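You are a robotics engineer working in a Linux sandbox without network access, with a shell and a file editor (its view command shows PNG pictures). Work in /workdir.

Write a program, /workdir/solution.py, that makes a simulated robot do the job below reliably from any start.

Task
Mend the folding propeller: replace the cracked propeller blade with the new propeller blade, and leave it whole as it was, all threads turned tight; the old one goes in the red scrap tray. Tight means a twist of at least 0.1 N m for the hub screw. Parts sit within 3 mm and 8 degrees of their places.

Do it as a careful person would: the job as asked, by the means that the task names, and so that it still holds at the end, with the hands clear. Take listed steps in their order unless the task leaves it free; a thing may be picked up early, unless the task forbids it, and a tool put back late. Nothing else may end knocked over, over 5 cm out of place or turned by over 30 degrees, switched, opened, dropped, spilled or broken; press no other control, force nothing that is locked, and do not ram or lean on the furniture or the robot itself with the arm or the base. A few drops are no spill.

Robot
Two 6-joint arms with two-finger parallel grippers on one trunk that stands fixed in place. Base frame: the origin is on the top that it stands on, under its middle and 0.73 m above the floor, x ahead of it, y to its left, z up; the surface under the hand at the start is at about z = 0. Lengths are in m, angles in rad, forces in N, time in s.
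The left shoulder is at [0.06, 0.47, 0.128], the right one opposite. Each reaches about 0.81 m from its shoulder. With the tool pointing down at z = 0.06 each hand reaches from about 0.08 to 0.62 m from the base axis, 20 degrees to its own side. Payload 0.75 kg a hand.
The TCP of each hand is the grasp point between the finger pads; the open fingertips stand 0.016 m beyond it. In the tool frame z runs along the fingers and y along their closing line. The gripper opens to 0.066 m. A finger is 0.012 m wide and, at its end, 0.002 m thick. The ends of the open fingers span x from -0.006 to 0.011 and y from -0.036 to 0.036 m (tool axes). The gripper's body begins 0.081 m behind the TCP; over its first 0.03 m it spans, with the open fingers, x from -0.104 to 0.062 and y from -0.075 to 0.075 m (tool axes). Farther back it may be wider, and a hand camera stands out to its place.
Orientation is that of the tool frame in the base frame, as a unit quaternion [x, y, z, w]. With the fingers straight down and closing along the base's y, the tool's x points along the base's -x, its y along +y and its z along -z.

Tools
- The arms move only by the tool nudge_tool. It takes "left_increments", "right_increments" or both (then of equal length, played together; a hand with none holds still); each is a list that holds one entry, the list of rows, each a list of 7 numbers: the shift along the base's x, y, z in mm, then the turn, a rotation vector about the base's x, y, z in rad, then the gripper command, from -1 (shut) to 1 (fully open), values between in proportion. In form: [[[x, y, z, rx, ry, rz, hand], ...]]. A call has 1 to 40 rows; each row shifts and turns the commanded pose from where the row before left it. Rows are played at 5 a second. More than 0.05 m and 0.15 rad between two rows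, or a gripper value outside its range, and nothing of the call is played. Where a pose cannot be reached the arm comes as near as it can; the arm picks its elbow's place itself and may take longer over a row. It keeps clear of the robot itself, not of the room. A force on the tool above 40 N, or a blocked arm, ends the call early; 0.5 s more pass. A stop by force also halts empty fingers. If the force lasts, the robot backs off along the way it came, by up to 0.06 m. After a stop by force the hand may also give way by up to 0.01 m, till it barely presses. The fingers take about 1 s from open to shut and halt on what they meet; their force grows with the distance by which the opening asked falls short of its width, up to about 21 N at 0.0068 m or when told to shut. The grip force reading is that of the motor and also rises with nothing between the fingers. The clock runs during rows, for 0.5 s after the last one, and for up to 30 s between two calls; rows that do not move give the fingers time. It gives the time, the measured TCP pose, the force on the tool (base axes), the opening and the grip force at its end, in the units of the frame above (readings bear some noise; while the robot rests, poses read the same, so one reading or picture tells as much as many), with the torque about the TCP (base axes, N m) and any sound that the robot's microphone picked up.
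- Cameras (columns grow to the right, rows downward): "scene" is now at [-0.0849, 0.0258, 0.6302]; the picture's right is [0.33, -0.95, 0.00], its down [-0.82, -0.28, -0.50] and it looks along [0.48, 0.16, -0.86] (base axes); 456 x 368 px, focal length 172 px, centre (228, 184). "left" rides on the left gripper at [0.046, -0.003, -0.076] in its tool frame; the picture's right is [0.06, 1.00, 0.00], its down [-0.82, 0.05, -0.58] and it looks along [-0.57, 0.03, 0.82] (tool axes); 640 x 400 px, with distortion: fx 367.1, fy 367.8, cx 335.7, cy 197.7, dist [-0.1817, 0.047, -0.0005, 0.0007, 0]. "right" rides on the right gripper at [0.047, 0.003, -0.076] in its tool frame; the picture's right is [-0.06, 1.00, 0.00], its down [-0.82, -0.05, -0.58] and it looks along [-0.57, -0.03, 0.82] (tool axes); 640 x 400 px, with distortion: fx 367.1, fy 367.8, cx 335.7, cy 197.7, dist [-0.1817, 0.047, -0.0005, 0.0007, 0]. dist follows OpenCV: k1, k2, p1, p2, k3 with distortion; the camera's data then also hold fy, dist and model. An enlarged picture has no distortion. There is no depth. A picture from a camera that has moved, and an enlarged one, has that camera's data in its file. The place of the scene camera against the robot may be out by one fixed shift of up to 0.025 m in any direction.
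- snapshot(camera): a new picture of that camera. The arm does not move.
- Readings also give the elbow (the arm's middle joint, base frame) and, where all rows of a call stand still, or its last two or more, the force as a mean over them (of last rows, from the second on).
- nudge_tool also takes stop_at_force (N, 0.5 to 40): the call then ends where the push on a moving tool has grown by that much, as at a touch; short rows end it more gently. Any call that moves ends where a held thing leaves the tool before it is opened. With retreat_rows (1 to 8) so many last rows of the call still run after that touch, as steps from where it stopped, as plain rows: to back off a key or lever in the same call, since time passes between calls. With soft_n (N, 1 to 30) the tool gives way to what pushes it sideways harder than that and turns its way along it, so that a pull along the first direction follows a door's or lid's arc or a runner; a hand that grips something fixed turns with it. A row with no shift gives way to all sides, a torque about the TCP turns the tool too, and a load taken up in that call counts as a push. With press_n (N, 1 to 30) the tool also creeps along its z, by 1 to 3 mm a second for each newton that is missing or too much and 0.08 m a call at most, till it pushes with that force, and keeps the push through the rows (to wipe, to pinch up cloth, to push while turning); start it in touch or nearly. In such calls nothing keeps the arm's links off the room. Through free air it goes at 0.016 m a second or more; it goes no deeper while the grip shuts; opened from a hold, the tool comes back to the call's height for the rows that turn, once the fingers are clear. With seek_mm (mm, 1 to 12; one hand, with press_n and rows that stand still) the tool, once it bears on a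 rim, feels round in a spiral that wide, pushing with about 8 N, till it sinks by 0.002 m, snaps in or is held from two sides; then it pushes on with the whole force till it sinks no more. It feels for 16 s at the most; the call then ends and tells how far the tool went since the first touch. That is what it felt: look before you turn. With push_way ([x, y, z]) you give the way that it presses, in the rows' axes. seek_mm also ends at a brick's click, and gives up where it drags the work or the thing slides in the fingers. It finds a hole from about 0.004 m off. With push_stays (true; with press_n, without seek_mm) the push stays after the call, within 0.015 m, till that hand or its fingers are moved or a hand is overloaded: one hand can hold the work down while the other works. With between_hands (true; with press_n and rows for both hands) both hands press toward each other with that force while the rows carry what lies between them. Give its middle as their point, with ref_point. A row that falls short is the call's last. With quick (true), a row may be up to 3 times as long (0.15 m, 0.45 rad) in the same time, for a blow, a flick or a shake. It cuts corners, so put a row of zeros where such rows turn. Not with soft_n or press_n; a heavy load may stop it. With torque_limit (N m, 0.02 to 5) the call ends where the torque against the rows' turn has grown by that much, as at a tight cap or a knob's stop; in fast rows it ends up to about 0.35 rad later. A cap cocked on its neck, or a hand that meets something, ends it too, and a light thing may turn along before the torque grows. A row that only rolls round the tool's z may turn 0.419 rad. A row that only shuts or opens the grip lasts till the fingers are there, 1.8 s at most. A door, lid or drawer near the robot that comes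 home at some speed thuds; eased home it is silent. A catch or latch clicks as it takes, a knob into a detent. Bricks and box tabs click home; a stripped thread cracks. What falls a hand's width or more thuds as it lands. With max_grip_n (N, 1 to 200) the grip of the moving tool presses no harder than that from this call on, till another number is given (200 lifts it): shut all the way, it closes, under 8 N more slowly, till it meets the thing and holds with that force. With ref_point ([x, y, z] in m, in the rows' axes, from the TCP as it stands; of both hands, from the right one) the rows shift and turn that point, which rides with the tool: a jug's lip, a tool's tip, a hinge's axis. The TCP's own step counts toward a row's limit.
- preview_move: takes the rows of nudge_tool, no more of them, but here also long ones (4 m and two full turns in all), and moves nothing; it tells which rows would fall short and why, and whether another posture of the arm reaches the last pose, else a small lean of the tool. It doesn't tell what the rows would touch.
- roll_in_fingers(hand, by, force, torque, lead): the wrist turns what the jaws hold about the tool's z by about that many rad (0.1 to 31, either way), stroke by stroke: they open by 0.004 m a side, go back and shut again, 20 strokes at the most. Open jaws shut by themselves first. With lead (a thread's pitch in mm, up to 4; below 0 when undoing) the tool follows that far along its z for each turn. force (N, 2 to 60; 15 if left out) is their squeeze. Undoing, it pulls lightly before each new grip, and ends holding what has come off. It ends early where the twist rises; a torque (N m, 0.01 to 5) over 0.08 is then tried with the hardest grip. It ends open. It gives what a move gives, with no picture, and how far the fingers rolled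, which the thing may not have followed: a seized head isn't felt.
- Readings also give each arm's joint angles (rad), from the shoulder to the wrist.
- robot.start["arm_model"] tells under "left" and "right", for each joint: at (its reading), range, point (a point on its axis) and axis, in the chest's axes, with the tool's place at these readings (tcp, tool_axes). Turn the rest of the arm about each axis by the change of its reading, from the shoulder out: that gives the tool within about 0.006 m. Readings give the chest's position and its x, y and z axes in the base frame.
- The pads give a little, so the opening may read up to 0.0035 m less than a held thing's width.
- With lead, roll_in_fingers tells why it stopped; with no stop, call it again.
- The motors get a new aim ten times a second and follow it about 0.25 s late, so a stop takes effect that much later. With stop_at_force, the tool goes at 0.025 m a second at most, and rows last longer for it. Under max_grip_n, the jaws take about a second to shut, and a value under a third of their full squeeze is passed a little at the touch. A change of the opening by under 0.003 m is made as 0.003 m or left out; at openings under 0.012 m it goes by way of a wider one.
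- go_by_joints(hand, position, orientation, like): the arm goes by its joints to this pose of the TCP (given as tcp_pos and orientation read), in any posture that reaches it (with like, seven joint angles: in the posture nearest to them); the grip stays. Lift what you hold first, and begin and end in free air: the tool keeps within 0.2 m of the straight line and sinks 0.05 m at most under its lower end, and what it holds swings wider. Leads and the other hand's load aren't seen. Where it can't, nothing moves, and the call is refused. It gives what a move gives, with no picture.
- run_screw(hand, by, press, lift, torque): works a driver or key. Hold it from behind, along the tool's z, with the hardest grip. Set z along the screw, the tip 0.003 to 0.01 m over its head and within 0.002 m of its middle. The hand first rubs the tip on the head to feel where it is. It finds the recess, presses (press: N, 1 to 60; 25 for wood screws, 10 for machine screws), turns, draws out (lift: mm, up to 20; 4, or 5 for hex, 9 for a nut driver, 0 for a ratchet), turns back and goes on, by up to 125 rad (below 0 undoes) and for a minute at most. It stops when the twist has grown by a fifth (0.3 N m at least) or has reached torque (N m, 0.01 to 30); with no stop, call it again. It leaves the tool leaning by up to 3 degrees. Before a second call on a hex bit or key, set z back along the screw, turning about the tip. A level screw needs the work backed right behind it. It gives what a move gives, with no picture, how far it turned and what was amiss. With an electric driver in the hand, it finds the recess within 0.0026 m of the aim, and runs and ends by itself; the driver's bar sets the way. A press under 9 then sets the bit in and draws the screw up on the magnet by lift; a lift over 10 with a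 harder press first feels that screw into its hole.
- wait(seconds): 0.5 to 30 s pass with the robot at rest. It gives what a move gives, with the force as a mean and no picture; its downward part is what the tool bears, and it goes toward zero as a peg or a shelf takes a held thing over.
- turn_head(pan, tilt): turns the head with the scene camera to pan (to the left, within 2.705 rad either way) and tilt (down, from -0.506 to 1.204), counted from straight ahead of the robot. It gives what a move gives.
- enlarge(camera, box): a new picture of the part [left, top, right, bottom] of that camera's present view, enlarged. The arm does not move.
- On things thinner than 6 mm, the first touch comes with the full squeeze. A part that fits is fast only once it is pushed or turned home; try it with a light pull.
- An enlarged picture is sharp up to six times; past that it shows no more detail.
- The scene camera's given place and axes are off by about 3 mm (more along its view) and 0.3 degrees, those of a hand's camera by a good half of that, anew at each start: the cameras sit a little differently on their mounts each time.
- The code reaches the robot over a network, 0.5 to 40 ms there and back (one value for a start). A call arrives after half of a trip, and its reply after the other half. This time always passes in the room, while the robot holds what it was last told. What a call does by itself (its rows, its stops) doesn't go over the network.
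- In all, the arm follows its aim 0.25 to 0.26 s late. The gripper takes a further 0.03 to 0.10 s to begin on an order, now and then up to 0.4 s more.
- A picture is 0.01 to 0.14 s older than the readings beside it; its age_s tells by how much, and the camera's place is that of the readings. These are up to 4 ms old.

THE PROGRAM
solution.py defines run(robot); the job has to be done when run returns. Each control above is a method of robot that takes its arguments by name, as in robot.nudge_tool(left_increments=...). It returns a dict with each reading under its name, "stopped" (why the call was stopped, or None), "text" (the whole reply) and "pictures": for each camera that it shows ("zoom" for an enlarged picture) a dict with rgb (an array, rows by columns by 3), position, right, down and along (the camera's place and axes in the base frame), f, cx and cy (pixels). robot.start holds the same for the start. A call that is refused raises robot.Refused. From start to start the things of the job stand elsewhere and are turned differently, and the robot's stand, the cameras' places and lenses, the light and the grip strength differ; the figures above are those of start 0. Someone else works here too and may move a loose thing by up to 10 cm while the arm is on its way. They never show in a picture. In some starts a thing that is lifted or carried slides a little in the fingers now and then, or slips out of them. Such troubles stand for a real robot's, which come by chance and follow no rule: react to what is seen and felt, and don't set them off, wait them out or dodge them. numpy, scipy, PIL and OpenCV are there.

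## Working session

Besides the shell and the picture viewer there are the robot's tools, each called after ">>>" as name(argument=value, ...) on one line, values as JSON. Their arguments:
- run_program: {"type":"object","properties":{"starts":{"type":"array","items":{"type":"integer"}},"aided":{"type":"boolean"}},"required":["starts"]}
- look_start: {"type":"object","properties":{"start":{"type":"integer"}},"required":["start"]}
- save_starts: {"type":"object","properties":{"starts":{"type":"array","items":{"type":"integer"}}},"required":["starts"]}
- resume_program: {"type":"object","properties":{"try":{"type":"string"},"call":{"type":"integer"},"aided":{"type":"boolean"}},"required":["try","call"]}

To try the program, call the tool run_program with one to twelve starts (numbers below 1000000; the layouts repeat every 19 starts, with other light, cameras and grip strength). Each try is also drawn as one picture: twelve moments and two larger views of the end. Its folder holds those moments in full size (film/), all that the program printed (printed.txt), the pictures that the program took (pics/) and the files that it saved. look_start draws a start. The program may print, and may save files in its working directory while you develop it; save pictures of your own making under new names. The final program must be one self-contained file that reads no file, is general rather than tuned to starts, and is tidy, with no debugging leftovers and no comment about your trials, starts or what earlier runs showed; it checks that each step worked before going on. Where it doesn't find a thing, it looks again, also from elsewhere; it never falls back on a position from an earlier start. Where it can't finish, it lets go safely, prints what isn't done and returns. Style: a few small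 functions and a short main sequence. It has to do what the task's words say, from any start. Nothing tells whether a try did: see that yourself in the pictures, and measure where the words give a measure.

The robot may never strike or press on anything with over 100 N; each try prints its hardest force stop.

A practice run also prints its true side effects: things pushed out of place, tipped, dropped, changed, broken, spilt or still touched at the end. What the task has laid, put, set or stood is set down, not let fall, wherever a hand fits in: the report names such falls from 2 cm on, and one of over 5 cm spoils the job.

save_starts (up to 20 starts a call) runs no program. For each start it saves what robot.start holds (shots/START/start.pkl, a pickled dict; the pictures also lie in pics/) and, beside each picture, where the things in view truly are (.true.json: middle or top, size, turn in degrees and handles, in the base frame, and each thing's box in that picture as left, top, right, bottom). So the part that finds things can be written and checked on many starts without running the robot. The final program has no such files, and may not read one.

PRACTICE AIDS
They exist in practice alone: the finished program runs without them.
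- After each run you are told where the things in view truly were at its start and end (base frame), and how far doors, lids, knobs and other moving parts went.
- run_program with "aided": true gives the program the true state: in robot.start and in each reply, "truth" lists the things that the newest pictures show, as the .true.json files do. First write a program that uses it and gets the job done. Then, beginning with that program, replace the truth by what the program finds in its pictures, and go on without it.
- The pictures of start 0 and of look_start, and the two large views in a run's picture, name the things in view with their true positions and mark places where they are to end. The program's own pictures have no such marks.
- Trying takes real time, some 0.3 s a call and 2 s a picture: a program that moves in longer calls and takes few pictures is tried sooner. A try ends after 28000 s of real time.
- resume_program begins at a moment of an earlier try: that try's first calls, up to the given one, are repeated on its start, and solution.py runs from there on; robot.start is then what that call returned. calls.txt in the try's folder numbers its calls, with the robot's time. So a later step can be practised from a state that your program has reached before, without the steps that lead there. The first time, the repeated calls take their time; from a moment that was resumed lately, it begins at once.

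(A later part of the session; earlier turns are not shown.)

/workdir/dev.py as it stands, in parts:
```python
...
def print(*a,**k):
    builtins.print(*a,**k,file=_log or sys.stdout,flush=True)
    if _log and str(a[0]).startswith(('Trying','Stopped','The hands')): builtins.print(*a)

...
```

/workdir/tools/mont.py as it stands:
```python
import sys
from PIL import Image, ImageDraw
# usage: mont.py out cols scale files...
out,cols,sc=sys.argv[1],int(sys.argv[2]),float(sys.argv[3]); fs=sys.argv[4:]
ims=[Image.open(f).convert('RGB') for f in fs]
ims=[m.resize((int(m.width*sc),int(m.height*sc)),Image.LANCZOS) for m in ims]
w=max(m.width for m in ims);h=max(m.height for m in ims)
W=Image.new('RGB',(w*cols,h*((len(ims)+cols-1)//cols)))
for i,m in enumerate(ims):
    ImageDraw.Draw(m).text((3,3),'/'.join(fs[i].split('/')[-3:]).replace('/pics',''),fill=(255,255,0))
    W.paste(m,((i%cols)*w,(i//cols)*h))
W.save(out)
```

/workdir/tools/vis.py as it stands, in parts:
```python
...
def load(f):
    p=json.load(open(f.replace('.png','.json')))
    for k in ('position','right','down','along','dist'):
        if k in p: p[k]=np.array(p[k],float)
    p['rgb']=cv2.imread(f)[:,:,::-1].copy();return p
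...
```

View /tmp/m.png

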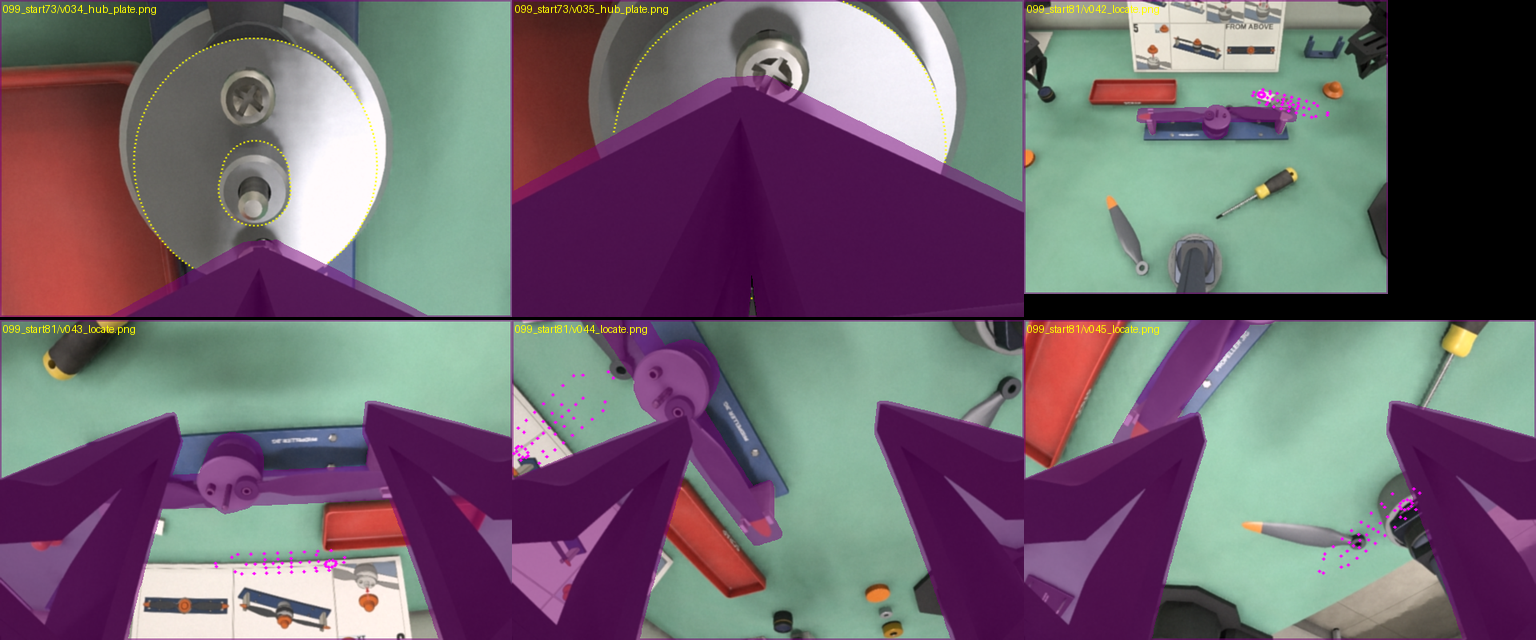

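```bash
cd /workdir/runs && sed -n '/===== remove_cap/,/===== remove_plate/p' 099_start91/log.txt | tr -s ' ' | cut -c1-170 | grep -v TRUTH; ls 099_start81/film 099_start81/pics | tail -50 | tr '\n' ' '; python3 ../tools/mont.py /tmp/m.png 2 1 $(ls 099_start81/pics/*_right.png | tail -4)
```

```text
===== remove_cap 37.9
carry spinner cap right [ 0. 0. 33. 0. 0. 0.] to [ 430. -380. 0. 0. 0. 0.3]
 fit18 spinner cap True 70 84 rel [ 0.3 0.3 -2. 0. 0.1 0. ] at [305.6 -98.9 75. 0. -0. 0.4]
 fit19 spinner cap True 69 81 rel [-0. -0.1 -0.5 0. 0. -0. ] at [305.7 -98.9 75. 0. -0. 0.4]
 fit20 spinner cap True 153 181 rel [ 0.2 0.9 0.5 -0.1 0. 0.1] at [305.5 -98.8 75. 0. -0. 0.4]
at r t51 [-1.1 -0.9 -0.8 -0.2 0.1 -0. ] F [ 2.2 0.8 -1.4] gap 39.9 
shut r t52 [-0.5 -0.1 -0.8 0.1 -0.1 -0.1] F [3.9 5.3 0.5] gap 27.6 
 !! right t54.9 pop
up r t55 [ 1. 1.5 0.6 0.3 -0.2 -0. ] F [4.6 7.4 1. ] gap 27.6 pop
 fit21 spinner cap True 124 133 rel [-0.1 -0.5 0.4 1.2 -0. -0.1] at [ 431.8 -378.7 31.1 0.1 0.8 0.3]
in hand spinner cap [-1. 0.1 -0.2 0.1 -1.3 -0.2] gap 26.7 [(430, -381, 49, -77, 0)]
set r t65 [ 0.1 0.2 -0.3 0.1 0.1 0.3] F [7. 1. 5.2] gap 26.7 
===== remove_plate 70.8
453_right.json 453_right.png 456_zoom.json 456_zoom.png 466_right.json 466_right.png 469_zoom.json 469_zoom.png 471_right.json 471_right.png 477_right.json 477_right.png 479_scene.json 479_scene.png 481_zoom.json 481_zoom.png 482_zoom.json 482_zoom.png 483_zoom.json 483_zoom.png 484_zoom.json 484_zoom.png 487_right.json 487_right.png 490_right.json 490_right.png 493_zoom.json 493_zoom.png 505_scene.json 505_scene.png 508_zoom.json 508_zoom.png 509_zoom.json 509_zoom.png 512_right.json 512_right.png 515_right.json 515_right.png 518_right.json 518_right.png 523_left.json 523_left.png 526_left.json 526_left.png 529_left.json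 529_left.png 531_zoom.json 531_zoom.png 533_scene.json 533_scene.png 
```

View /tmp/m.png

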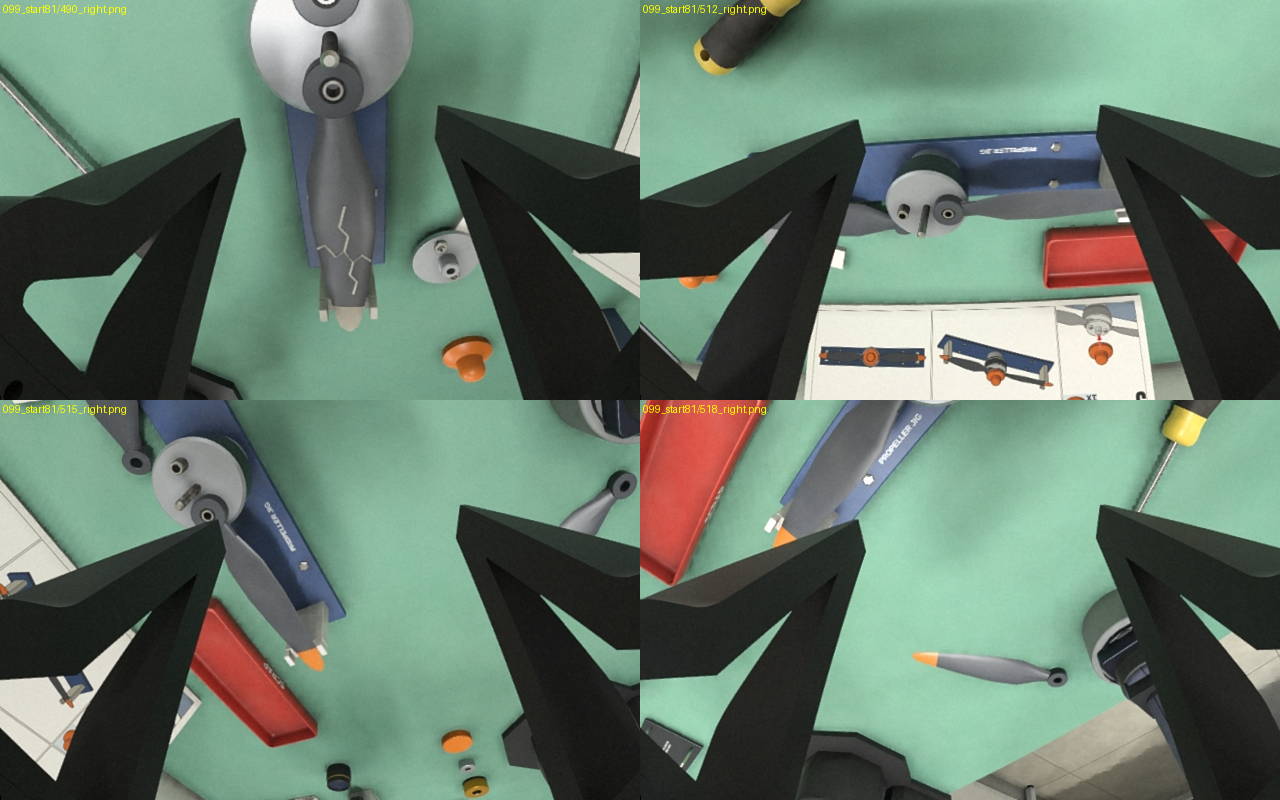

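```bash
cd /workdir/runs && grep -l 'left the' 08[4-9]*/log.txt 09*/log.txt | while read f; do echo "$f: $(grep -h 'left the' $f | cut -c1-60 | tr -s ' ' | tr '\n' '|' | cut -c1-250)"; done; ls -d 08[4-6]* 094* 098* 099* | wc -l; python3 - <<'E'
import json,glob
f=sorted(glob.glob('/workdir/runs/099_start81/pics/515*'));print(f)
d=json.load(open(glob.glob('/workdir/shots/0/pics/*scene.true.json')[0]))
for t in (d if isinstance(d,list) else d['things'] if 'things' in d else d.values()):
    if 'blade' in str(t.get('name')): print(t)
E
for f in 09[489]*/log.txt; do echo -n "$(sed -n '/===== remove_cap/,/===== remove_plate/p' $f | grep -E '^(shut|in hand)' | grep -oE 'gap [0-9.]+( \[.*)?' | sed -E 's/\[\([0-9]+, -?[0-9]+, [0-9]+, (-?[0-9]+).*/\1/;s/gap //' | tr '\n' ' ')| "; done; python3 -c "import mujoco" ; python3 -c "import pybullet"
```

```text
084_start0/log.txt:  !! right t1066.3 stopped in row 3 (right hand): the held t| !! right t1142.0 stopped in row 3 (right hand): the held t| !! right t1167.7 stopped in row 3 (right hand): the held t| !! right t1268.4 stopped in row 3 (right hand): the held t| !! right 
084_start1/log.txt:  !! right t297.5 stopped in row 5 (right hand): the held th| !! right t1217.7 stopped in row 5 (right hand): the held t|
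084_start15/log.txt:  !! right t701.3 stopped in row 7 (right hand): the held th|Trying again: the new blade has left the fingers|
084_start4/log.txt:  !! right t1133.5 stopped in row 5 (right hand): the held t| !! right t1154.3 stopped in row 5 (right hand): the held t|
085_start0/log.txt:  !! right t224.2 stopped in row 7 (right hand): the held th|up r t224 [ -1.9 -1.5 -21.9 -0.1 0.4 0.2] F [-3.7 -9.1|Trying again: the spinner cap has left the fingers| !! right t254.3 stopped in row 8 (right hand): the held th|up r t254 [ -1.8 -0.3 -1
085_start1/log.txt:  !! right t400.2 stopped in row 4 (right hand): the held th| !! right t431.0 stopped in row 5 (right hand): the held th| !! right t455.6 stopped in row 5 (right hand): the held th| !! right t476.2 stopped in row 5 (right hand): the held th| !! right 
085_start15/log.txt:  !! right t134.9 stopped in row 8 (right hand): the held th|up r t135 [ 0.5 0.7 -17.1 -0.1 0.1 -0.1] F [-3. -3.3|Trying again: the spinner cap has left the fingers| !! right t164.0 stopped in row 8 (right hand): the held th|up r t164 [ -0.9 0.9 -18.9
085_start3/log.txt:  !! right t403.7 stopped in row 5 (right hand): the held th| !! right t429.3 stopped in row 5 (right hand): the held th| !! right t509.6 stopped in row 5 (right hand): the held th|
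085_start4/log.txt:  !! right t204.5 stopped in row 8 (right hand): the held th|up r t204 [ -1.5 -0.7 -17.9 0.1 0.2 -0. ] F [ 1. 1.5|Trying again: the spinner cap has left the fingers| !! right t230.6 stopped in row 8 (right hand): the held th|up r t231 [ -0.4 -0.1 -15.
086_start21/log.txt:  !! right t563.8 stopped in row 15 (right hand): the held t|Trying again: the right arm was held up on its way: stopped |
086_start25/log.txt:  !! right t1260.2 stopped in row 4 (right hand): the held t| !! right t1283.8 stopped in row 5 (right hand): the held t|
086_start26/log.txt:  !! right t292.9 stopped in row 5 (right hand): the held th|
086_start27/log.txt:  !! right t1237.1 stopped in row 5 (right hand): the held t|
086_start29/log.txt:  !! right t997.6 stopped in row 5 (right hand): the held th| !! right t1243.8 stopped in row 5 (right hand): the held t| !! right t1269.7 stopped in row 5 (right hand): the held t|
087_start18/log.txt:  !! left t146.0 stopped in row 4 (left hand): the held thin| !! left t180.2 stopped in row 9 (left hand): the held thin|
087_start3/log.txt:  !! left t133.4 stopped in row 3 (left hand): the held thin| !! left t203.1 stopped in row 3 (left hand): the held thin| !! left t340.5 stopped in row 4 (left hand): the held thin| !! left t401.6 stopped in row 3 (left hand): the held thin|
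087_start37/log.txt:  !! left t103.6 stopped in row 5 (left hand): the held thin| !! left t341.2 stopped in row 3 (left hand): the held thin|
088_start18/log.txt:  !! left t97.9 stopped in row 10 (left hand): the held thin|
094_start40/log.txt:  !! right t114.8 stopped in row 5 (right hand): the held th|
094_start47/log.txt:  !! right t1304.4 stopped in row 4 (right hand): the held t| !! right t1331.7 stopped in row 4 (right hand): the held t|
094_start49/log.txt:  !! right t295.1 stopped in row 5 (right hand): the held th|
094_start52/log.txt:  !! right t676.8 stopped in row 3 (right hand): the held th| !! right t699.6 stopped in row 5 (right hand): the held th| !! right t932.4 stopped in row 10 (right hand): the held t|up r t932 [ 2.3 1.3 0.1 0.6 -0.5 0.1] F [1.8 2.2 1.8] ga|Trying again:
094_start53/log.txt:  !! right t1220.7 stopped in row 5 (right hand): the held t| !! right t1255.4 stopped in row 4 (right hand): the held t|
094_start54/log.txt:  !! right t1170.5 stopped in row 5 (right hand): the held t| !! right t1197.8 stopped in row 4 (right hand): the held t|
094_start56/log.txt:  !! right t1191.7 stopped in row 5 (right hand): the held t|
095_start50/log.txt:  !! right t309.9 stopped in row 5 (right hand): the held th|
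098_start58/log.txt:  !! right t1199.8 stopped in row 5 (right hand): the held t| !! right t1239.8 stopped in row 5 (right hand): the held t|
098_start60/log.txt:  !! right t326.8 stopped in row 4 (right hand): the held th| !! right t1264.0 stopped in row 5 (right hand): the held t| !! right t1293.0 stopped in row 4 (right hand): the held t|
098_start61/log.txt:  !! right t1151.7 stopped in row 4 (right hand): the held t| !! right t1192.0 stopped in row 4 (right hand): the held t| !! right t1215.6 stopped in row 5 (right hand): the held t|
098_start63/log.txt:  !! right t1021.5 stopped in row 2 (right hand): the held t| !! right t1267.7 stopped in row 5 (right hand): the held t|
098_start64/log.txt:  !! right t1191.5 stopped in row 5 (right hand): the held t|
098_start68/log.txt:  !! right t1273.0 stopped in row 5 (right hand): the held t|
098_start70/log.txt:  !! right t799.9 stopped in row 3 (right hand): the held th|
098_start71/log.txt:  !! right t524.3 stopped in row 9 (right hand): the held th|up r t524 [ 1. 0.6 1.6 0.3 -0.4 -0.2] F [2.7 2.4 1.2] ga|Trying again: the cracked blade has left the fingers| !! right t1179.8 stopped in row 4 (right hand): the held t|
098_start73/log.txt:  !! right t865.3 stopped in row 28 (right hand): the held t|Trying again: the right arm was held up on its way: stopped |
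098_start74/log.txt:  !! right t1268.0 stopped in row 5 (right hand): the held t| !! right t1290.1 stopped in row 5 (right hand): the held t| !! right t1311.5 stopped in row 4 (right hand): the held t|
099_start73/log.txt:  !! right t504.7 stopped in row 11 (right hand): the held t|up r t505 [ 0.1 -0.6 2.1 0.2 -0.3 -0. ] F [4.3 6.2 3.6] ga|Trying again: the hub plate has left the fingers|
099_start78/log.txt:  !! right t1231.3 stopped in row 4 (right hand): the held t| !! right t1250.2 stopped in row 1 (right hand): the held t| !! right t1271.4 stopped in row 5 (right hand): the held t|
099_start80/log.txt:  !! right t1135.6 stopped in row 4 (right hand): the held t|
099_start81/log.txt:  !! right t572.0 stopped in row 4 (right hand): the held th|Trying again: the cracked blade has left the fingers|
099_start84/log.txt:  !! right t967.9 stopped in row 5 (right hand): the held th| !! right t1182.0 stopped in row 5 (right hand): the held t|
099_start85/log.txt:  !! right t1223.3 stopped in row 4 (right hand): the held t| !! right t1269.3 stopped in row 3 (right hand): the held t|
099_start86/log.txt:  !! right t1231.5 stopped in row 5 (right hand): the held t|
099_start88/log.txt:  !! right t1199.4 stopped in row 5 (right hand): the held t|
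099_start91/log.txt:  !! right t1235.2 stopped in row 5 (right hand): the held t| !! right t1258.5 stopped in row 4 (right hand): the held t|
55
['/workdir/runs/099_start81/pics/515_right.json', '/workdir/runs/099_start81/pics/515_right.png']
{'name': 'propeller blade', 'centre': [0.305, 0.096, 0.067], 'size': [0.18, 0.033, 0.01], 'yaw': 90.0, 'tilt': 0, 'foot_top_z': [0.062, 0.072], 'box': [225, 163, 263, 177]}
{'name': 'propeller blade', 'centre': [0.125, 0.093, 0.005], 'size': [0.18, 0.033, 0.01], 'yaw': -66.0, 'tilt': 0, 'foot_top_z': [0.0, 0.01], 'box': [209, 211, 255, 220]}
{'name': 'cracked propeller blade', 'centre': [0.305, -0.096, 0.067], 'size': [0.18, 0.033, 0.01], 'yaw': -90.0, 'tilt': 0, 'foot_top_z': [0.062, 0.072], 'box': [275, 176, 317, 191]}
27.7 27.7 -89 | 27.6 27.6 -90 | 27.5 27.5 -90 | 27.6 27.6 -90 | 27.5 27.5 -90 | 27.5 27.5 -90 | 27.0 27.0 -89 | 27.5 27.5 -90 | 27.6 27.6 -90 | 27.6 27.6 -90 | 27.6 27.6 -90 | 27.6 27.6 -90 | 27.7 27.7 -90 | 27.4 27.4 -90 | 27.6 27.6 -90 | 27.3 27.3 -90 | 27.3 27.3 -90 | 27.3 27.3 -90 | 27.6 27.6 -89 | 27.5 27.5 -90 | 27.4 27.4 -90 | 27.3 27.3 -90 | 27.8 27.8 -89 | 27.6 27.6 -90 | 27.7 27.7 -90 | 27.5 27.5 -89 | 27.4 27.4 -90 | 27.3 27.3 -90 | 27.4 27.4 -90 | 27.2 26.8 -81 | 27.4 27.1 -90 | 27.5 27.5 -90 | 27.6 27.4 -90 | 27.4 27.4 -90 | 27.6 26.7 -77 | 27.7 27.7 -90 | Traceback (most recent call last):
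  File "<string>", line 1, in <module>
    import pybullet
ModuleNotFoundError: No module named 'pybullet'
```

```bash
cd /workdir/runs && ls -d 08[789]* ; ls 089_start3/pics 2>/dev/null | head -20 | tr '\n' ' '; for d in 089*; do grep -v '^  fit' $d/log.txt | tr -s ' ' | cut -c1-150 | sed -n '4,16p'; break; done; ls 09[23]*/f0*.pkl | tr '\n' ' '; cat 093_start5/log.txt | grep -v '^  fit\|agree' | tr -s ' ' | cut -c1-160 | tail -22
```

```text
087_start10
087_start13
087_start18
087_start3
087_start32
087_start37
088_start13
088_start18
088_start24
088_start29
088_start3
088_start43
088_start5
089_start10
089_start18
089_start24
089_start3
089_start43
089_start5
000_left.json 000_left.png 000_right.json 000_right.png 000_scene.json 000_scene.png 018_scene.json 018_scene.png 020_zoom.json 020_zoom.png 022_zoom.json 022_zoom.png 028_zoom.json 028_zoom.png 029_zoom.json 029_zoom.png 030_zoom.json 030_zoom.png 031_zoom.json 031_zoom.png cracks [0.85 0.02]
 agree new blade [1. 1. 1.]
 agree new blade [1. 1. 1.]
 agree new blade [1. 1.]
TRIAL x104 p0.00 f0 d-3 side 1 g8 drag -40 | z 0.4 F12 -> z 3.5 F18 gap 18.1 -> 0.9 z 22.6 22.2 [(228, 184, 5, 71, 0)] [(17, 75), (17, 79), (14, 109)]
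locate new blade 1.00 [180.3 78.2 0. 0. 0. 66.7]
 agree new blade [1. 1. 1. 1.]
 agree new blade [1. 1. 1.]
 agree new blade [1. 1. 1.]
 agree new blade [1. 1.]
TRIAL x76 p0.00 f0 d-2 side -1 g13 drag 41 | z -1.3 F-1 -> z 7.8 F16 gap 12.5 -> 1.4 z 22.7 22.7 [(207, 150, 5, 67, 0)] [(17, 71), (17, 71), (17, 63)]
locate new blade 1.00 [216.7 102.1 0. 0. 0. 68.7]
 agree new blade [1. 1. 1. 1.]
092_start12/f001.pkl 092_start12/f002.pkl 092_start12/f003.pkl 092_start12/f004.pkl 092_start16/f001.pkl 092_start18/f001.pkl 092_start18/f002.pkl 092_start21/f001.pkl 092_start21/f002.pkl 092_start24/f001.pkl 092_start26/f001.pkl 092_start26/f002.pkl 092_start26/f003.pkl 092_start26/f004.pkl 092_start3/f001.pkl 092_start3/f002.pkl 092_start3/f003.pkl 092_start3/f004.pkl 092_start3/f005.pkl 092_start5/f001.pkl 
```

```bash
cd /workdir/runs && grep -h 'locate' 09[89]*/log.txt | awk '{k=$2" "$3; a[k]=a[k]" "$4} END{for(k in a) print k":"a[k]}' | cut -c1-220; grep -n 'screw block' 099_start{57,76}/log.txt | cut -c1-150; f=$(grep -B3 -m1 'locate screw block' 099_start76/log.txt | grep -o 'fit[0-9]*' | tail -1); python3 ../tools/mont.py /tmp/m.png 3 .8 $(ls 099_start76/v*locate* | sed -n '4p') $(ls 099_start76/v*locate* | sed -n '5p') 099_start76/v017*; python3 - <<'E'
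import pickle
L=pickle.load(open('/workdir/layouts.pkl','rb'));print(L[0].keys())
E
```

```text
screw block: 0.60 1.00 0.95 0.97 1.00 1.00 0.96 1.00 1.00 0.91 1.00 0.87 0.57 1.00 0.57 1.00 0.97 0.97 1.00 0.87 1.00 1.00 0.90 0.93
cracked blade: 0.40 0.32 0.18 0.25 0.36 0.40 0.40 0.40
new blade: 1.00 0.98 1.00 1.00 1.00 0.98 0.97 0.99 0.96 1.00 1.00 1.00 0.98 0.97 0.27 0.21 0.37 0.20 0.27 0.92 1.00 0.99 1.00 0.98 1.00 1.00 1.00 1.00 1.00 0.99 1.00 0.99 0.97
propeller jig: 0.96 0.97 0.99 0.97 0.98 0.96 0.94 0.98 1.00 0.99 0.99 0.99 0.96 0.99 0.98 0.99 0.88 0.97 0.96 0.98 0.98 0.98 0.99 0.98
scrap tray: 1.00 1.00 1.00 1.00 1.00 1.00 1.00 1.00 1.00 1.00 1.00 1.00 1.00 1.00 1.00 1.00 1.00 1.00 1.00 1.00 1.00 0.74 0.79 1.00 1.00 1.00 1.00 0.73 1.00 1.00 1.00 1.00 1.00 1.00 1.00 1.00 1.00 1.00 1.00 1.00 1.00 1.0
spinner cap: 1.00 1.00 0.92
099_start57/log.txt:130:locate screw block 0.57 [ 517.4 -193.4    0.     0.     0.   154.9]
099_start57/log.txt:131:  fit29 screw block True 13 36 rel [-28.5 -36.   25.2   0.1  -4.4  -6.1] at [ 559.6 -166.2    0.     0.     0.   162.2]
099_start57/log.txt:132:  fit30 screw block False 1 34 rel [-0. -0. -0. -0.  0.  0.] at [ 559.6 -166.2    0.     0.     0.   162.2]
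099_start76/log.txt:129:locate screw block 0.57 [ 518.6 -190.1    0.     0.     0.   150.9]
099_start76/log.txt:130:  fit29 screw block True 19 38 rel [-31.4  -3.2   2.9  -0.1  -7.3 -10.1] at [ 523.3 -160.3   -0.    -0.     0.   163.2]
099_start76/log.txt:131:  fit30 screw block False 2 39 rel [-0. -0. -0. -0.  0.  0.] at [ 523.3 -160.3   -0.    -0.     0.   163.2]
dict_keys(['new', 'hub', 'tray', 'blk', 'drv'])
```

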